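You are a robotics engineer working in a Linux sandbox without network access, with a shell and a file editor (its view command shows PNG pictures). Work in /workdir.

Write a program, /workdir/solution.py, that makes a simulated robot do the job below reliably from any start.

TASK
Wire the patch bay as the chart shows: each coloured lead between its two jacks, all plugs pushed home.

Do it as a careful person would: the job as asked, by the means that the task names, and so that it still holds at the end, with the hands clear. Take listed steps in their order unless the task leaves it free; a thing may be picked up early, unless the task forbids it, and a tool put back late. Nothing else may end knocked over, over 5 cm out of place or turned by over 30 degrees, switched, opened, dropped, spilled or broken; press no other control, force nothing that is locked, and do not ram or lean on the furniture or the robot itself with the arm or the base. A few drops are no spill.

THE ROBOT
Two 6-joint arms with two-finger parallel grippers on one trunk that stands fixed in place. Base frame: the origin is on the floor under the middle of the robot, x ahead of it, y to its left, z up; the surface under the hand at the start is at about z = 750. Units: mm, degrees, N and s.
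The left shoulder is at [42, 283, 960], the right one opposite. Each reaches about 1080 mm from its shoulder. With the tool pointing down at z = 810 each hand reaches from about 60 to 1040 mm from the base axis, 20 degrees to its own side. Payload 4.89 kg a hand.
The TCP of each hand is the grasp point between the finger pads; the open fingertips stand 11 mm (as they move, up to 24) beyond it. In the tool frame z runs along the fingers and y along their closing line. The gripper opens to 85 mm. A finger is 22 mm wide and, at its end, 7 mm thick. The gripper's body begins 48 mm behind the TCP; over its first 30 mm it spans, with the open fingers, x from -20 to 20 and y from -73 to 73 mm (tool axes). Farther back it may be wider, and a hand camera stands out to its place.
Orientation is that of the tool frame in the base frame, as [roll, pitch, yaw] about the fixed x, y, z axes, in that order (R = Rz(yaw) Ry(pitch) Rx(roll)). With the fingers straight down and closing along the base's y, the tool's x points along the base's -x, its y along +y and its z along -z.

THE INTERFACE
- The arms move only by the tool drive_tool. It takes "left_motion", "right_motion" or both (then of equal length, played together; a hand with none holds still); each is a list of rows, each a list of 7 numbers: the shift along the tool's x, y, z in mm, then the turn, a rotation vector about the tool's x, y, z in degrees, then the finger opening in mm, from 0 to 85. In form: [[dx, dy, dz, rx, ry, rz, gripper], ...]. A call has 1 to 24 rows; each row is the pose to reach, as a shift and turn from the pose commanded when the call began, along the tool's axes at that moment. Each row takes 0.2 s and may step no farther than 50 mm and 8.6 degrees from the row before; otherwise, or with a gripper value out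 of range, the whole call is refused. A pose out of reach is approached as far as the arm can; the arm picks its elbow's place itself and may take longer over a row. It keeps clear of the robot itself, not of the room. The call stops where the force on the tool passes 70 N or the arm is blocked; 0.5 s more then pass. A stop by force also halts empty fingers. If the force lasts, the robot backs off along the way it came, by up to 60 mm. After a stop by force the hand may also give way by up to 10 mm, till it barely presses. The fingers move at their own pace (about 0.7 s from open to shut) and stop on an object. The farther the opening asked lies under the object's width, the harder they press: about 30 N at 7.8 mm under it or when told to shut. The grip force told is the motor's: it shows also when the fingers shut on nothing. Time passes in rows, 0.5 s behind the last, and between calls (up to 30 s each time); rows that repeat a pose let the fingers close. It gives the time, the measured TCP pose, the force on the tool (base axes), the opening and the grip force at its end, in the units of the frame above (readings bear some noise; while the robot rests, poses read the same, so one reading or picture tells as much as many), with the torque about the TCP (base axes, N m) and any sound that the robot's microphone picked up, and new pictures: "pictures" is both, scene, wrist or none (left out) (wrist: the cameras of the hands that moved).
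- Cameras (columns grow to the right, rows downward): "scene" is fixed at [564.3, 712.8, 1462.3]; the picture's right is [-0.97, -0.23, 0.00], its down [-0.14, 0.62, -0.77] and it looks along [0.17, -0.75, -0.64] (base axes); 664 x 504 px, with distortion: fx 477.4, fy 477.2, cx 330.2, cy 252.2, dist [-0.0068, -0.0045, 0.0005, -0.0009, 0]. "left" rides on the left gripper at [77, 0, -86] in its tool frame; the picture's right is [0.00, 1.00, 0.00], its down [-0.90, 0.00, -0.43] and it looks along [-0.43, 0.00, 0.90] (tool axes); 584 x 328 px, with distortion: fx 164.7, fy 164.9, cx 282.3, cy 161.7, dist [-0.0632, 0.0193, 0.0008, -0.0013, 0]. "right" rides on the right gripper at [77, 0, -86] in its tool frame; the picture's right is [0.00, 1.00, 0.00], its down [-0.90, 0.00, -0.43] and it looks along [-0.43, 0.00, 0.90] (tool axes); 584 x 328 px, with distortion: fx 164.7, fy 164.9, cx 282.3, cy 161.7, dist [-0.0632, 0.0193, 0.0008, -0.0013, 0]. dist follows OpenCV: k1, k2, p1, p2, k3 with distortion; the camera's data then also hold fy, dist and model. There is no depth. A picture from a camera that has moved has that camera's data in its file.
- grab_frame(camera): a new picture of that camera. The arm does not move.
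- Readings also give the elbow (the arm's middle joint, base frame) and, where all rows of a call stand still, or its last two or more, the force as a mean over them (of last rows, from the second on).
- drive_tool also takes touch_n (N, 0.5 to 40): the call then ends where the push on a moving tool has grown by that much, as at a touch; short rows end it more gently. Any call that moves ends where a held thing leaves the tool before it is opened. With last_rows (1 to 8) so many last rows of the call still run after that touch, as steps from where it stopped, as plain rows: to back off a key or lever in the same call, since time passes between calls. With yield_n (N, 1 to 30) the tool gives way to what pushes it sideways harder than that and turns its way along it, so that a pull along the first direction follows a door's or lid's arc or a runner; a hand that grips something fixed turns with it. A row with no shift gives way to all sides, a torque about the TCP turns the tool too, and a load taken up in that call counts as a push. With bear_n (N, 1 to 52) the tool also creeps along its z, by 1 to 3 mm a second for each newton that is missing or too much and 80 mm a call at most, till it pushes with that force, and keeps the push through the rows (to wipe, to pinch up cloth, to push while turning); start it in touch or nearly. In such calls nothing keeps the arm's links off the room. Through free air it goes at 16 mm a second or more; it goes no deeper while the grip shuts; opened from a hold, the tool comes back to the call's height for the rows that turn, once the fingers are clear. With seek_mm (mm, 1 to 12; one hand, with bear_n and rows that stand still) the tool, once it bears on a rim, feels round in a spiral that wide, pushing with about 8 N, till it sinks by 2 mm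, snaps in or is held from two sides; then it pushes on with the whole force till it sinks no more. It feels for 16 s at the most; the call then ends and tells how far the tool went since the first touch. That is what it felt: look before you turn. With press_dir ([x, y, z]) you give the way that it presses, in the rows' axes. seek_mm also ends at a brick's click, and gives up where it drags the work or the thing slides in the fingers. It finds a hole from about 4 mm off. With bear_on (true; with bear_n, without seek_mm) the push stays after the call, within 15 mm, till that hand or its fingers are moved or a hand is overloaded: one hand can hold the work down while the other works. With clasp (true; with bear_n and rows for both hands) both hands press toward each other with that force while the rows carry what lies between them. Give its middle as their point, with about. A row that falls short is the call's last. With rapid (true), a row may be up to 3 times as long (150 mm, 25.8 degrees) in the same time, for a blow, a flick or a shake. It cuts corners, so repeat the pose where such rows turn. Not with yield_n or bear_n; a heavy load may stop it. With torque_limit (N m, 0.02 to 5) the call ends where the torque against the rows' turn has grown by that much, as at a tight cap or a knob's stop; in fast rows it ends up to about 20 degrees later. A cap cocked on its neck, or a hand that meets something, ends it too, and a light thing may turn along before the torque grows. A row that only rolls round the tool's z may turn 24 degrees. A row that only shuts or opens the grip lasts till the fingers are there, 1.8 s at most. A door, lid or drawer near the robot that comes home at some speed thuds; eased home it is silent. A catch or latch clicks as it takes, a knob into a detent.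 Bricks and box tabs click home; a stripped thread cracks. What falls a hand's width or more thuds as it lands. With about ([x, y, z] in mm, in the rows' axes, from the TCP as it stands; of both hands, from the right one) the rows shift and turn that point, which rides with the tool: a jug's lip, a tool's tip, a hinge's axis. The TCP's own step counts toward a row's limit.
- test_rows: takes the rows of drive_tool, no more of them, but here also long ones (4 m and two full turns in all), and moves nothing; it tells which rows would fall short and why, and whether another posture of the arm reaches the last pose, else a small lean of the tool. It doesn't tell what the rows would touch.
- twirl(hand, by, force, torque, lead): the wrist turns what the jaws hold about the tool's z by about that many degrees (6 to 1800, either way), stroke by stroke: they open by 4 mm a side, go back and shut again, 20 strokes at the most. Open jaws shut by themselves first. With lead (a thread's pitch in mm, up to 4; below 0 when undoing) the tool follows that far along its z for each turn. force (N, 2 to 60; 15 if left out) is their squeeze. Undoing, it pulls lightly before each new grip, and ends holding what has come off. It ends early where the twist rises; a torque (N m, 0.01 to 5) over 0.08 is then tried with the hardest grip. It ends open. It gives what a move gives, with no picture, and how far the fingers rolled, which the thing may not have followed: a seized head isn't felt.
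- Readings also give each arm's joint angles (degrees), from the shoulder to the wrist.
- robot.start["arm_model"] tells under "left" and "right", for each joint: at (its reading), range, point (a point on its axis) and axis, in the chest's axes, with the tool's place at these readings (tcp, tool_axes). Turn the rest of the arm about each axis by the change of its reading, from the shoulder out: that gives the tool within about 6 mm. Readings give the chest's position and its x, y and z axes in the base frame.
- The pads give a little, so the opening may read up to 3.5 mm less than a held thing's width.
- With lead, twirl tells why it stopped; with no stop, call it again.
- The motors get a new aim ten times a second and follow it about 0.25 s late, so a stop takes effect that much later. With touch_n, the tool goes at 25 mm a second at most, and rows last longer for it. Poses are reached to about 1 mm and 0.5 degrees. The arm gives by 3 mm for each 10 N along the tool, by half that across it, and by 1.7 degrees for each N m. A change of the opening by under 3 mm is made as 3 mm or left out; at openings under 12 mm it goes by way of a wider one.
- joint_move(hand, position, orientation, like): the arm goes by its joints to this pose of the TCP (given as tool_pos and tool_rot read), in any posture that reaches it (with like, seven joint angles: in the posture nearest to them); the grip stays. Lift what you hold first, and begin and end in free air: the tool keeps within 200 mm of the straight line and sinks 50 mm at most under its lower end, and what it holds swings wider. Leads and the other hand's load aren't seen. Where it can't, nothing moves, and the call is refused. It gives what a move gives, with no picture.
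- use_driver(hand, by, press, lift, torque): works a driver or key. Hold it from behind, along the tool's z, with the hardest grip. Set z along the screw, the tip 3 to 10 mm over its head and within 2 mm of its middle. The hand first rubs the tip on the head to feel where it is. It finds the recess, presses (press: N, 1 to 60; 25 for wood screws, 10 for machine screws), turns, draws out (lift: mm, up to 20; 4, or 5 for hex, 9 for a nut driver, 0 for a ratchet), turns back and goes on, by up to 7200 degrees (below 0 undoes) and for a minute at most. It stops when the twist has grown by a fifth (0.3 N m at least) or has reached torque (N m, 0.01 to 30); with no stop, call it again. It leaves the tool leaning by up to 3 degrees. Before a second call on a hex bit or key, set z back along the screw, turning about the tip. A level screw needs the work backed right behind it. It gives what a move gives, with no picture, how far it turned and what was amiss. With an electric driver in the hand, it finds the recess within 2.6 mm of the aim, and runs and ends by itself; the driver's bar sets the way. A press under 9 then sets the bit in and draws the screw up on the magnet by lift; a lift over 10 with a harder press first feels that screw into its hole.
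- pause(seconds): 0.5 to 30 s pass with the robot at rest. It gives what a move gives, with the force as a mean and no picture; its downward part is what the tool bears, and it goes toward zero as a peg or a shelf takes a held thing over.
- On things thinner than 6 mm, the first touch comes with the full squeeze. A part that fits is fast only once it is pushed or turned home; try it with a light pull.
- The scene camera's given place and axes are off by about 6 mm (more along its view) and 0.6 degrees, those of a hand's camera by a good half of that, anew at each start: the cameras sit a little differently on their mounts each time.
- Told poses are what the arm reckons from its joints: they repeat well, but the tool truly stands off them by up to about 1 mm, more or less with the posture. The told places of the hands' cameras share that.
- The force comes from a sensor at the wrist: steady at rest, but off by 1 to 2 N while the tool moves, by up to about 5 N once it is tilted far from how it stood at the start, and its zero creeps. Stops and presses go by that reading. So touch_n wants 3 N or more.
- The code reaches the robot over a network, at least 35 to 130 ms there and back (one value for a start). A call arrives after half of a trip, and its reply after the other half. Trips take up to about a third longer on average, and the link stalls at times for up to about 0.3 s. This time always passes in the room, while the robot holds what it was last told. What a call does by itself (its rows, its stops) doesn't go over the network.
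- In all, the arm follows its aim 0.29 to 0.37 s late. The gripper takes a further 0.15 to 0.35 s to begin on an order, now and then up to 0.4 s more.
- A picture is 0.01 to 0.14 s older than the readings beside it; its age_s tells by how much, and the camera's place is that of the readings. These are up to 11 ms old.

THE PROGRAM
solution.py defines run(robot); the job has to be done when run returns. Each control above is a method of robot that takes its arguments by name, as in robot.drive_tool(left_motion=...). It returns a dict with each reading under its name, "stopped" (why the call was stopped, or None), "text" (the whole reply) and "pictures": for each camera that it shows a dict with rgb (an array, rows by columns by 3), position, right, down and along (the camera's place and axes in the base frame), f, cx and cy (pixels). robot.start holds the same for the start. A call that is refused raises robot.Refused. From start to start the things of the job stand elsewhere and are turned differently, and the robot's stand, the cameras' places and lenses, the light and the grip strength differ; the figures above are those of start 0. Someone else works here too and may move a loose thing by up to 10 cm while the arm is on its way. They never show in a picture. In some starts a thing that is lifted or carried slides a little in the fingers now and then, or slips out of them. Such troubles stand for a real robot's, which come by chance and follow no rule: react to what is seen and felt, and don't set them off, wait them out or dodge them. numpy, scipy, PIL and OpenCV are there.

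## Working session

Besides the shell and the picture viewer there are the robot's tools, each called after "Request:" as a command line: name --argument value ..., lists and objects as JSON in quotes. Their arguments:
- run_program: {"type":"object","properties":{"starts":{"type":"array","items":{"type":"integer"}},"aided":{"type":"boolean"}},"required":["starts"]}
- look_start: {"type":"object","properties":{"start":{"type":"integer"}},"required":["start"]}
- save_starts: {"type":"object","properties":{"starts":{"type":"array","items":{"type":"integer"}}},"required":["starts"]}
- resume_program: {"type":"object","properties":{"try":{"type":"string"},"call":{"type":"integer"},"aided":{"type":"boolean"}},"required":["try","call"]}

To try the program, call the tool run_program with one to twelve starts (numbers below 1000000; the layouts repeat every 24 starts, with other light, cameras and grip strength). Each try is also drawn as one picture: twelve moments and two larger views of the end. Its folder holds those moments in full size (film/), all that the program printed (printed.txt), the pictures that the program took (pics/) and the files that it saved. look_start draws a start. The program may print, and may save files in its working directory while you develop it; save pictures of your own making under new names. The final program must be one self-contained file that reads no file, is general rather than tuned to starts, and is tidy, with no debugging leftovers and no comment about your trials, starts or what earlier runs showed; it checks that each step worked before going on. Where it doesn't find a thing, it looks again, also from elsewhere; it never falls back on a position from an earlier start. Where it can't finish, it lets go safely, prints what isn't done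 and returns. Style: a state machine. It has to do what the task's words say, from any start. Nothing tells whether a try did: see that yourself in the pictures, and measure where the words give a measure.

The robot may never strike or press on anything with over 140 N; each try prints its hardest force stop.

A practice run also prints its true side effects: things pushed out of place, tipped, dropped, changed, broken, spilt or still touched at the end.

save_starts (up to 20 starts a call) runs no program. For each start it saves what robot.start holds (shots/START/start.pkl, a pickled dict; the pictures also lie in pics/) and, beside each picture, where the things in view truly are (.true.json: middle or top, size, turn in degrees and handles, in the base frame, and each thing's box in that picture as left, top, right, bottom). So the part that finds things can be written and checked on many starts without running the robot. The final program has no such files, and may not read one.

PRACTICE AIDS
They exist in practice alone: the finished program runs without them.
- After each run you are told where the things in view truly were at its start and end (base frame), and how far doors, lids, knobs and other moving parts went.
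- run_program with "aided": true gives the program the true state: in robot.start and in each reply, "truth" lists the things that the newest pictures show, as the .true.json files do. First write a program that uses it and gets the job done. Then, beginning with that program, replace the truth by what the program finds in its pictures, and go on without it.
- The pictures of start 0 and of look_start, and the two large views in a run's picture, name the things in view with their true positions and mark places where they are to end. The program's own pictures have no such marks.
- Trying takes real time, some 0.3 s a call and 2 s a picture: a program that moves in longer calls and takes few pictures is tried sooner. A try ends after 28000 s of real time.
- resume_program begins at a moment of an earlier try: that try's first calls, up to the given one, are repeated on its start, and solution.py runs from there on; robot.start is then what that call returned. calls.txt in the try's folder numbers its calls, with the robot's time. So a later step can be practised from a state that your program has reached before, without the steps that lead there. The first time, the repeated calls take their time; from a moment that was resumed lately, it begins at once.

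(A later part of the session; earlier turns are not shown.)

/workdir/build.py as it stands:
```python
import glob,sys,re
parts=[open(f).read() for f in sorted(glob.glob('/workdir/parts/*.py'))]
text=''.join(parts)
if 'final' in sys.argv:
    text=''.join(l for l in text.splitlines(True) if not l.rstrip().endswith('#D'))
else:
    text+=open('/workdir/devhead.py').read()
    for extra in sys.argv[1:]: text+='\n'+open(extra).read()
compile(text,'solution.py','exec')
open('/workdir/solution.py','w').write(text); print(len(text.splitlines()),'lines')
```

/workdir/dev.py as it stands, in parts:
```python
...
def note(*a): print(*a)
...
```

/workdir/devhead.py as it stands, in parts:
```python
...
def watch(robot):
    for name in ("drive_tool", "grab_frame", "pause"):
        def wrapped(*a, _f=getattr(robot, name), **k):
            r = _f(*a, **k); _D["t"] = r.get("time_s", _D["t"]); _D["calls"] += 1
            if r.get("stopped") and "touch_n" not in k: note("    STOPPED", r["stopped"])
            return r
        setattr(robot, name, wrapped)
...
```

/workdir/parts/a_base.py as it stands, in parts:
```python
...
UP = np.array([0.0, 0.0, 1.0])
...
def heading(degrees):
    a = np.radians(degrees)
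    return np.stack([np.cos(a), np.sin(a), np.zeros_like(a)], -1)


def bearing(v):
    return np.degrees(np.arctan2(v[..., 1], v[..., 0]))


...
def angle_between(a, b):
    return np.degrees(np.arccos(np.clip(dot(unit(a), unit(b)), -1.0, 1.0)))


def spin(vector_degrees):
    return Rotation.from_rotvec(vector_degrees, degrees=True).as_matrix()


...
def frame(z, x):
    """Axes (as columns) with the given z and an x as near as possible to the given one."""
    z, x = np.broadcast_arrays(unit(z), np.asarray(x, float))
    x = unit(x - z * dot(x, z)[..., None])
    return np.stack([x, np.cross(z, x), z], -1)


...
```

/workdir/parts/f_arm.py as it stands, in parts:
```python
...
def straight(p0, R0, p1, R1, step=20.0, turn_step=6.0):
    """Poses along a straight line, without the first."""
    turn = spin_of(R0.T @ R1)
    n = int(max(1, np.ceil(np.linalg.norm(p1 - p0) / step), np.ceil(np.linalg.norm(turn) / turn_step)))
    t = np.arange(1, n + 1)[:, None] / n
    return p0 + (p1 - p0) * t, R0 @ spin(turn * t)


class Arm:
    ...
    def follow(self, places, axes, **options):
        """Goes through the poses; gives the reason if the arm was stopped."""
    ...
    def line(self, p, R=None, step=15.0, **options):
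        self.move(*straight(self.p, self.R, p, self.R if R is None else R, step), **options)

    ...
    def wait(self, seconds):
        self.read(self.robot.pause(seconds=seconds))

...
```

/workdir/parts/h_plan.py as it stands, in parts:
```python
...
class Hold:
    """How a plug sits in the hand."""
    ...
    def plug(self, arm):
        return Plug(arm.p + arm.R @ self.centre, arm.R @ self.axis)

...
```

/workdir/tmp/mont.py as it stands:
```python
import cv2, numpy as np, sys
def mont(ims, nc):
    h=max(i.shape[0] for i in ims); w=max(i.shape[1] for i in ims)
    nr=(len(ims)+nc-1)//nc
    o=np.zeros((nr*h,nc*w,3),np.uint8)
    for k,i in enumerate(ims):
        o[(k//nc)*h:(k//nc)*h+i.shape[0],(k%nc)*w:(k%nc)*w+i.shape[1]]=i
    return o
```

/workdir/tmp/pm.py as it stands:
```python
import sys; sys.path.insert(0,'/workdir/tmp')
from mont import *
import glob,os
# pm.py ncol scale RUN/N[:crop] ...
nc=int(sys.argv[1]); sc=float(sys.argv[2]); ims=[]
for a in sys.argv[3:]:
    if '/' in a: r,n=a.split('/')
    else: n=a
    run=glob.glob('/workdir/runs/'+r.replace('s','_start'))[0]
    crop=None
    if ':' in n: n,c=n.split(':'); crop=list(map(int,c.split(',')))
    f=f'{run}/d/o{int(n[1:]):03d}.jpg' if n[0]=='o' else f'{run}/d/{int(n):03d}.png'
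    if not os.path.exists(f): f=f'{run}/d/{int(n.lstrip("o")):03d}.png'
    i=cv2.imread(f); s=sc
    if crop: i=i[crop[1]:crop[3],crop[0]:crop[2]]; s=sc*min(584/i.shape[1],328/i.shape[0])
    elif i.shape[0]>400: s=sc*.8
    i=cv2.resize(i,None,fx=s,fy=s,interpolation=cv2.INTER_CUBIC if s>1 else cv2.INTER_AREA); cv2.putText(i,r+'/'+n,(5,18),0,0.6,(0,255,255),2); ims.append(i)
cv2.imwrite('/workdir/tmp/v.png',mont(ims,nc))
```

```bash
cd /workdir; for s in 0 5 9; do echo == $s; tmp/lg 013_start$s 70 9999 130 | grep -E "SETBACK|grasp|direct|side|unplug|STOP|creep|hanging" | sed 's/ c[0-9]* / /'; done
```

```text
== 0
[ 92.7 p17] direct 2.6 least 2.1 2 plugs ('right', 35.0, 0.5, -90, (2.082107570344454, 240.0))
[ 128.6 p19] hanging [-39. 14. -56.] [0.2] 1.0 TRUE along 6.1 off [ 1.2 8.4 -0.8] ang 3.1
[ 128.6 p19] side -80 2.1 (0, 0) -31.0
[ 192.8 p29] direct 1000.0 least 2.1 2 plugs None
[ 192.8 p29] grasp blue right cord 298 42 False 10.5 [ 883. -531. 757.] to [712. 68. 757.] -105
[ 240.1 p34] direct 2.9 least 2.1 2 plugs ('right', 35.0, 0.8, -90, (2.101565193476155, 240.0))
[ 273.4 p36] hanging [-35. 41. -68.] [0.2] 0.94 TRUE along 2.3 off [ 1.3 4.8 -0.5] ang 1.4
[ 273.4 p36] side -110 2.1 (0, 1) -1.0
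[ 347.5 p46] direct 1000.0 least 2.1 2 plugs None
[ 347.5 p46] grasp yellow right cord 234 58 True 4.1 [ 883. -501. 756.] to [ 663. -321. 757.] 90
[ 384.6 p51] direct 3.1 least 2.1 2 plugs ('right', 35.0, 1.0, -90, (2.0686952884249497, 240.0))
[ 409.2 p53] hanging [-41. 11. -56.] [0.2] 0.98 TRUE along 1.9 off [1.8 1.1 0.1] ang 5.1
[ 409.2 p53] side -75 2.1 (0, 2) -32.0
[ 483.8 p64] direct 1000.0 least 0.8 2 plugs None
[ 483.8 p64] grasp green left plug 70 False 0.1 [799. 234. 757.] to [712. -77. 757.] 105
[ 525.8 p69] direct 1.3 least 0.8 2 plugs ('right', 35.0, 0.5, -90, (0.8153952410596861, 225.0))
[ 557.9 p71] hanging [-36. 36. -62.] [0.] 0.95 TRUE along 2.0 off [ 1.8 5.4 -0.7] ang 10.0
[ 557.9 p71] side -90 0.8 (0, 3) -32.0
[ 630.2 p81] direct 1000.0 least 0.6 2 plugs None
[ 630.2 p81] grasp white left plug 70 False 0.1 [779. 182. 757.] to [710. 163. 757.] 105
[ 674.6 p86] direct 1.1 least 0.6 2 plugs ('right', 35.0, 0.5, -90, (0.6073794364590391, 225.0))
[ 707.7 p88] hanging [-21. -36. -50.] [0.2] 0.13 TRUE along 50.6 off [-21. -35.1 0.3] ang 11.8
[ 707.7 p88] SETBACK the lead does not hang freely
[ 754.0 p93] direct 1.1 least 0.6 2 plugs ('right', 35.0, 0.5, -90, (0.6073794364590391, 225.0))
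[ 787.6 p95] hanging [ 34. 24. -50.] [-0.2] 0.13 TRUE along 51.3 off [33.9 24.3 0. ] ang 11.3
[ 787.6 p95] SETBACK the lead does not hang freely
[ 829.0 p100] direct 1.1 least 0.6 2 plugs ('right', 35.0, 0.5, -86, (0.6073794364590391, 225.0))
[ 862.6 p102] hanging [ 34. 24. -56.] [-0.2] 0.17 TRUE along -0.1 off [ 65.6 -15.3 4.5] ang 18.1
[ 862.6 p102] SETBACK the lead does not hang freely
[ 903.1 p107] direct 1.1 least 0.6 2 plugs ('right', 35.0, 0.5, -85, (0.6073794364590391, 225.0))
[ 936.5 p109] hanging [-41. -11. -50.] [0.2] 0.18 TRUE along 0.1 off [-14. -52.3 9.8] ang 16.8
[ 936.5 p109] SETBACK the lead does not hang freely
[ 980.6 p114] direct 1.1 least 0.6 2 plugs ('right', 35.0, 0.5, -85, (0.6073794364590391, 225.0))
[1012.1 p116] hanging [-41. -11. -50.] [0.2] 0.13 TRUE along -1.3 off [ -7.8 -48.5 8.1] ang 15.6
[1012.1 p116] SETBACK the lead does not hang freely
== 5
[ 95.2 p17] direct 3.6 least 2.2 2 plugs ('right', 45.0, 1.5, -90, (2.1267835157551653, 270.0))
[ 134.6 p19] hanging [-41. -11. -50.] [0.2] 1.03 TRUE along 1.1 off [1. 0.7 0.2] ang 4.9
[ 134.6 p19] side -75 2.1 (0, 0) -31.0
[ 206.0 p29] direct 1000.0 least 0.6 2 plugs None
[ 206.0 p29] grasp blue right cord 210 32 False 6.2 [ 801. -578. 768.] to [716. 99. 757.] 75
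[ 249.7 p34] direct 2.1 least 0.6 2 plugs ('right', 45.0, 1.5, -90, (0.5946358004198465, 255.0))
[ 285.8 p36] hanging [-47. 8. -68.] [0.] 0.96 TRUE along -8.3 off [ 5.9 -20.7 4.5] ang 12.0
[ 285.8 p36] side -85 0.6 (0, 1) -31.0
[ 350.9 p46] direct 1000.0 least 0.6 2 plugs None
[ 350.9 p46] grasp yellow right cord 208 58 True 4.8 [ 653. -405. 764.] to [ 713. -264. 757.] 90
[ 393.6 p51] direct 3.1 least 0.6 2 plugs ('right', 45.0, 2.5, -89, (0.5966777350532019, 255.0))
[ 421.4 p53] hanging [-36. 3. -74.] [-0.2] 0.72 TRUE along -29.6 off [ 1.4 -56.9 13.4] ang 14.9
[ 421.4 p53] side -80 0.6 (0, 2) -46.0
[ 469.2 p59] STATE unplug yellow
[ 493.2 p61] hanging [-31. 18. -74.] [-0.2] 0.79 TRUE along -36.1 off [-27.8 -48.6 13.5] ang 14.2
[ 493.2 p61] side -75 0.6 (0, 2) -46.0
[ 546.5 p67] STATE unplug yellow
[ 570.3 p69] hanging [-34. 12. -68.] [-0.2] 0.68 TRUE along -41.8 off [-29.2 -53.3 14.5] ang 12.3
[ 570.3 p69] side -65 0.6 (0, 2) -61.0
[ 641.8 p79] direct 1000.0 least 0.6 2 plugs None
[ 641.8 p79] grasp green left plug 72 True 0.2 [848. 284. 757.] to [716. 96. 757.] 90
[ 685.5 p84] direct 1.1 least 0.6 2 plugs ('right', 35.0, 0.5, -90, (0.6242388236621258, 255.0))
[ 721.8 p86] hanging [-47. 8. -62.] [0.] 0.92 TRUE along 4.8 off [-0.3 5.2 -0.5] ang 10.0
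[ 721.8 p86] side -85 0.6 (0, 3) -31.0
[ 799.3 p97] direct 1000.0 least 0.6 2 plugs None
[ 799.3 p97] grasp white left plug 58 True 0.2 [853. 170. 757.] to [716. 96. 757.] 90
[ 844.5 p102] direct 1.1 least 0.6 2 plugs ('right', 35.0, 0.5, -90, (0.6236034354253177, 255.0))
[ 877.5 p104] hanging [-11. -41. -62.] [0.2] 0.21 TRUE along 18.8 off [ 30.4 -50.6 12.9] ang 20.5
[ 877.5 p104] SETBACK the lead does not hang freely
[ 922.2 p109] direct 1.1 least 0.6 2 plugs ('right', 35.0, 0.5, -90, (0.6236034354253177, 255.0))
[ 958.0 p111] hanging [-32. -22. -62.] [0.2] 0.16 TRUE along 10.3 off [ 12.9 -34.6 6.6] ang 14.6
[ 958.0 p111] SETBACK the lead does not hang freely
[1012.4 p116] direct 1.1 least 0.6 2 plugs ('right', 35.0, 0.5, -90, (0.6236034354253177, 255.0))
[1049.2 p118] hanging [-11. -41. -62.] [0.2] 0.21 TRUE along 15.6 off [ 32.8 -52.9 11.9] ang 19.5
[1049.2 p118] SETBACK the lead does not hang freely
[1092.2 p123] direct 1.1 least 0.6 2 plugs ('right', 35.0, 0.5, -86, (0.6236034354253177, 255.0))
[1128.6 p125] hanging [ -3. -30. -62.] [0.2] 0.27 TRUE along 16.2 off [ 44.1 -41.2 11.7] ang 20.3
[1128.6 p125] SETBACK the lead does not hang freely
[1171.3 p130] direct 1.1 least 0.6 2 plugs ('right', 35.0, 0.5, -85, (0.6236034354253177, 255.0))
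[1207.3 p132] hanging [-32. -27. -62.] [0.2] 0.16 TRUE along 9.8 off [ 12.8 -40. 7.5] ang 15.6
[1207.3 p132] SETBACK the lead does not hang freely
== 9
[ 83.3 p17] direct 2.1 least 1.6 2 plugs ('right', 35.0, 0.5, -90, (1.5806190468172845, 255.0))
[ 116.2 p19] hanging [-43. 12. -62.] [0.2] 1.02 TRUE along 8.9 off [-0.5 15. -1.2] ang 1.4
[ 116.2 p19] side -90 1.6 (0, 0) -20.0
[ 191.2 p29] direct 1000.0 least 1.9 2 plugs None
[ 191.2 p29] grasp blue right cord 209 58 True 2.9 [ 694. -475. 770.] to [ 717. -280. 757.] 90
[ 232.2 p34] direct 4.6 least 1.9 2 plugs ('right', 45.0, 2.7, -90, (1.8585604599059626, 255.0))
[ 266.8 p36] hanging [-46. 12. -62.] [0.2] 0.98 TRUE along 1.5 off [1.9 0.9 0.2] ang 4.7
[ 266.8 p36] side -90 1.9 (0, 1) -20.0
[ 339.3 p46] direct 1000.0 least 0.6 2 plugs None
[ 339.3 p46] grasp yellow right cord 208 58 True 2.2 [ 779. -468. 770.] to [ 717. -280. 757.] 90
[ 380.6 p51] direct 2.5 least 0.6 2 plugs ('right', 45.0, 1.9, -90, (0.530191917261398, 240.0))
[ 414.1 p53] hanging [-42. 24. -62.] [0.] 0.91 TRUE along -0.7 off [ 2. -0.3 0.3] ang 12.0
[ 414.1 p53] side -90 0.5 (0, 2) -35.0
[ 489.2 p63] direct 1000.0 least 0.6 2 plugs None
[ 489.2 p63] grasp green left plug 72 True 0.2 [849. 284. 757.] to [713. 160. 757.] 90
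[ 530.4 p68] direct 1.1 least 0.6 2 plugs ('right', 35.0, 0.5, -90, (0.5568833982434619, 240.0))
[ 564.8 p70] hanging [-39. 28. -68.] [0.2] 1.0 TRUE along 9.1 off [ 2.6 14.7 -1.7] ang 2.0
[ 564.8 p70] side -95 0.6 (0, 3) -35.0
[ 636.3 p80] direct 1000.0 least 0.6 2 plugs None
[ 636.3 p80] grasp white left plug 90 False 0.6 [896. 158. 757.] to [714. 120. 757.] 90
[ 679.0 p85] direct 1.1 least 0.6 2 plugs ('right', 35.0, 0.5, -90, (0.5568487741232587, 240.0))
[ 715.9 p87] hanging [-41. -19. -50.] [0.2] 0.4 TRUE along -2.3 off [ 3.4 -33.6 5.2] ang 13.1
[ 715.9 p87] SETBACK the lead does not hang freely
[ 758.0 p92] direct 1.1 least 0.6 2 plugs ('right', 35.0, 0.5, -90, (0.5568487741232587, 240.0))
[ 792.5 p94] hanging [-12. -43. -68.] [0.2] 0.42 TRUE along 23.5 off [ 27.2 -65.5 13.6] ang 20.4
[ 792.5 p94] SETBACK the lead does not hang freely
[ 836.8 p99] direct 1.1 least 0.6 2 plugs ('right', 35.0, 0.5, -90, (0.5568487741232587, 240.0))
[ 869.5 p101] hanging [-12. -43. -68.] [0.2] 0.43 TRUE along 23.7 off [ 26.7 -70.8 13.3] ang 19.9
[ 869.5 p101] SETBACK the lead does not hang freely
[ 916.6 p106] direct 1.1 least 0.6 2 plugs ('right', 35.0, 0.5, -90, (0.5568487741232587, 240.0))
[ 951.2 p108] hanging [-12. -43. -62.] [0.2] 0.38 TRUE along 63.9 off [-12.1 -40.1 1.4] ang 13.5
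[ 951.2 p108] SETBACK the lead does not hang freely
[ 997.6 p113] direct 1.1 least 0.6 2 plugs ('right', 35.0, 0.5, -90, (0.5568487741232587, 240.0))
[1031.3 p115] hanging [-41. -19. -50.] [0.2] 0.38 TRUE along -3.3 off [ 2.7 -41.3 6.4] ang 14.1
[1031.3 p115] SETBACK the lead does not hang freely
```

```bash
cd /workdir; python3 tmp/pm.py 4 0.8 013s14/111:180,60,400,260 013s0/88:180,60,400,260 013s5/104:180,60,400,260 013s9/87:180,60,400,260 013s14/75:180,60,400,328 013s5/53:180,60,400,328 013s5/36:180,60,400,328 013s9/53:180,60,400,328 013s14/65 013s14/o66 013s14/o71 013s14/74 013s5/48 013s5/o49 013s5/31 013s5/o32
```

```text
(no output)
```

View /workdir/tmp/v.png

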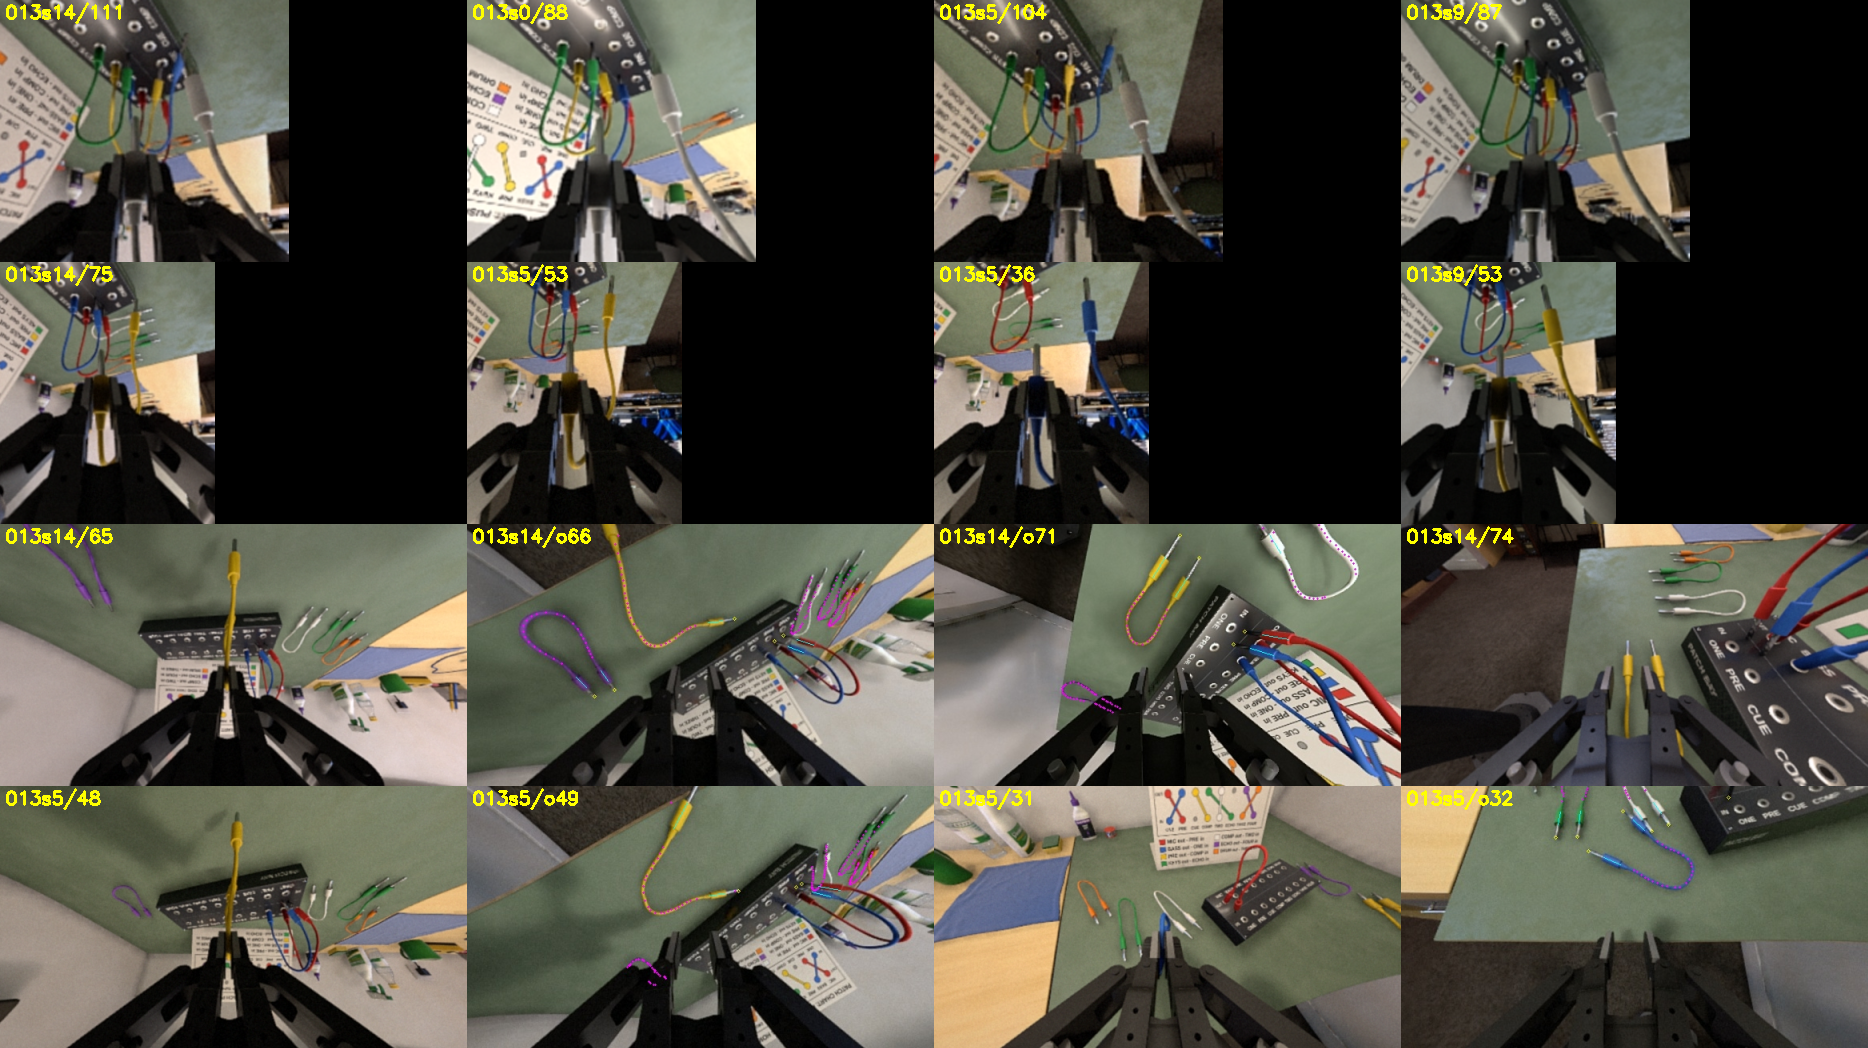

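```bash
cd /workdir; grep -E "hanging|in hand" runs/013_start5/log.txt | sed -n 8,10p; sed -n '194,200p' runs/013_start5/calls.txt | cut -c1-150; cat > tmp/x_flip.py <<'E'
def run(robot):
    watch(robot)
    note(list(robot.start.keys()))
    class A(Arm):
        def __init__(s,robot,name):
            s.robot,s.name,s.sounds=robot,name,[]; s.read(robot.pause(seconds=.5)); s.opening=0.
        def read(s,reply):
            s.p=np.array(reply[s.name+"_tool_pos"],float); s.R=Rotation.from_euler("xyz",reply[s.name+"_tool_rot"],degrees=True).as_matrix(); s.force=np.zeros(3); s.width=reply[s.name+"_gripper_width"]
    arm=A(robot,'right'); lean=bearing(-arm.R[:,2]); H=Hold(round(angle_between(arm.R[:,2],-UP)),6.); F=frame(UP,heading(lean))
    def rec(tag):
        arm.wait(1.); r=robot.grab_frame(camera='right'); A_=H.plug(arm); cv2.imwrite(f'h_{tag}.png',r['pictures']['right']['rgb'][...,::-1])
        r2=robot.grab_frame(camera='scene'); cv2.imwrite(f's_{tag}.png',r2['pictures']['scene']['rgb'][...,::-1])
        T=r['truth']+r2['truth']
        note('HANG',tag,sorted({tuple(((np.array(t['centre'])-A_.centre)@F).round().tolist()) for t in T if t['name']=='yellow plug'}),[((np.array(t['corners'])-A_.centre)@F).round().tolist() for t in T if t['name']=='yellow lead'][:1])
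    arm.line(arm.p+UP*40-heading(0.)*40)
    c=H.plug(arm).centre; R1=arm.R.copy(); rec('start')
    for name,ax,a in (('side',heading(lean),45),('hand',heading(lean+90),25),('anti',heading(lean),-45),('hand2',heading(lean+90),40),('side2',heading(lean),70)):
        R=spin(ax*a)@R1; arm.follow(*straight(arm.p,arm.R,c-R@H.centre,R,15.,4.)); rec(name)
        arm.follow(*straight(arm.p,arm.R,c-R1@H.centre,R1,15.,4.)); rec(name+'_back')
    arm.wait(30.); rec('later')
E
python3 build.py tmp/x_flip.py
```

```text
[ 421.4 c208 p53]    hanging [-36.   3. -74.] [-0.2] 0.72 TRUE along -29.6 off [  1.4 -56.9  13.4] ang 14.9
[ 429.9 c213 p55]    in hand TRUE along -1.5 off [1.3 0.3 0. ] ang 2.1
[ 493.2 c253 p61]    in hand TRUE along -0.0 off [ 1.1  0.8 -0. ] ang 0.9
194 390.7 s grab_frame
195 393.6 s drive_tool
196 393.7 s grab_frame
197 398.3 s drive_tool
198 398.4 s grab_frame
199 401.6 s drive_tool
200 402.6 s drive_tool
2313 lines
```

```bash
cd /workdir; ls; wc -l parts/*; cat tmp/x_flip.py; cat tmp/x_abort.py
```

```text
__pycache__
bak
build.py
dev.py
devhead.py
exp.py
kin.py
lib0.py
parts
pics
py
runs
shots
solution.py
start0
tmp
   201 parts/a_base.py
    78 parts/b_hand.py
   138 parts/c_view.py
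   220 parts/d_room.py
   251 parts/e_leads.py
   117 parts/f_arm.py
   283 parts/g_space.py
   329 parts/h_plan.py
    92 parts/i_seat.py
   161 parts/j_work.py
   373 parts/k_job.py
  2243 total
def run(robot):
    watch(robot)
    note(list(robot.start.keys()))
    class A(Arm):
        def __init__(s,robot,name):
            s.robot,s.name,s.sounds=robot,name,[]; s.read(robot.pause(seconds=.5)); s.opening=0.
        def read(s,reply):
            s.p=np.array(reply[s.name+"_tool_pos"],float); s.R=Rotation.from_euler("xyz",reply[s.name+"_tool_rot"],degrees=True).as_matrix(); s.force=np.zeros(3); s.width=reply[s.name+"_gripper_width"]
    arm=A(robot,'right'); lean=bearing(-arm.R[:,2]); H=Hold(round(angle_between(arm.R[:,2],-UP)),6.); F=frame(UP,heading(lean))
    def rec(tag):
        arm.wait(1.); r=robot.grab_frame(camera='right'); A_=H.plug(arm); cv2.imwrite(f'h_{tag}.png',r['pictures']['right']['rgb'][...,::-1])
        r2=robot.grab_frame(camera='scene'); cv2.imwrite(f's_{tag}.png',r2['pictures']['scene']['rgb'][...,::-1])
        T=r['truth']+r2['truth']
        note('HANG',tag,sorted({tuple(((np.array(t['centre'])-A_.centre)@F).round().tolist()) for t in T if t['name']=='yellow plug'}),[((np.array(t['corners'])-A_.centre)@F).round().tolist() for t in T if t['name']=='yellow lead'][:1])
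    arm.line(arm.p+UP*40-heading(0.)*40)
    c=H.plug(arm).centre; R1=arm.R.copy(); rec('start')
    for name,ax,a in (('side',heading(lean),45),('hand',heading(lean+90),25),('anti',heading(lean),-45),('hand2',heading(lean+90),40),('side2',heading(lean),70)):
        R=spin(ax*a)@R1; arm.follow(*straight(arm.p,arm.R,c-R@H.centre,R,15.,4.)); rec(name)
        arm.follow(*straight(arm.p,arm.R,c-R1@H.centre,R1,15.,4.)); rec(name+'_back')
    arm.wait(30.); rec('later')
_MAXSET = 5
class Job(Job):
    def recover(self):
        if sum(self.setbacks.values()) >= _MAXSET:
            note("ABORT"); self.work.look(); [self.work.look(a) for a in self.arms]
            return None
        return super().recover()
def run(robot):
    watch(robot)
    try:
        Job(robot).run()
    except Exception:
        note("CRASH", _tb.format_exc()); print(_tb.format_exc()[-400:])
    note("END real", round(_tm.time() - _D["t0"]))
```

Request:
resume_program --try "013_start5" --call 208 --aided true

```text
start 5: the program ran to its end; ended at 506 s after 49 calls; force stops 0; side effects: yellow patch a is still touched; picture: runs/014_start5/film.png
truly, at the start (base frame, mm): red lead middle [782.0, 111.0, 762.0]; red plug middle [726.0, 184.0, 757.0], turned -154.0 degrees; red plug middle [761.0, 202.0, 757.0], turned -154.0 degrees; blue lead middle [846.0, -563.0, 762.0]; blue plug middle [926.0, -514.0, 757.0], turned 109.0 degrees; blue plug middle [940.0, -552.0, 757.0], turned 109.0 degrees; yellow lead middle [694.0, -426.0, 762.0]; yellow plug middle [786.0, -433.0, 757.0], turned 74.0 degrees; yellow plug middle [776.0, -471.0, 757.0], turned 74.0 degrees; green lead middle [932.0, 302.0, 762.0]; green plug middle [840.0, 285.0, 757.0], turned -91.0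 degrees; green plug middle [840.0, 325.0, 757.0], turned -91.0 degrees; white lead middle [940.0, 183.0, 762.0]; white plug middle [864.0, 130.0, 757.0], turned -66.0 degrees; white plug middle [847.0, 166.0, 757.0], turned -66.0 degrees; purple lead middle [874.0, -388.0, 762.0]
truly, at the end (base frame, mm): red lead middle [864.0, 55.0, 910.0]; red plug middle [876.0, 41.0, 810.0], turned 64.0 degrees; red plug middle [836.0, 53.0, 835.0], turned 62.0 degrees; blue lead middle [877.0, 36.0, 908.0]; blue plug middle [887.0, 3.0, 810.0], turned 45.0 degrees; blue plug middle [845.0, 40.0, 833.0], turned 21.0 degrees; yellow lead middle [760.0, -7.0, 1056.0]; yellow plug middle [772.0, -61.0, 1057.0], turned 45.0 degrees; yellow plug middle [738.0, -13.0, 922.0], turned -40.0 degrees; green lead middle [932.0, 302.0, 762.0]; green plug middle [840.0, 285.0, 757.0], turned -91.0 degrees; green plug middle [840.0, 325.0, 757.0], turned -91.0 degrees; white lead middle [940.0, 184.0, 761.0]; white plug middle [864.0, 130.0, 757.0], turned -66.0 degrees; white plug middle [847.0, 166.0, 757.0], turned -65.0 degrees; purple lead middle [874.0, -388.0, 762.0]
```

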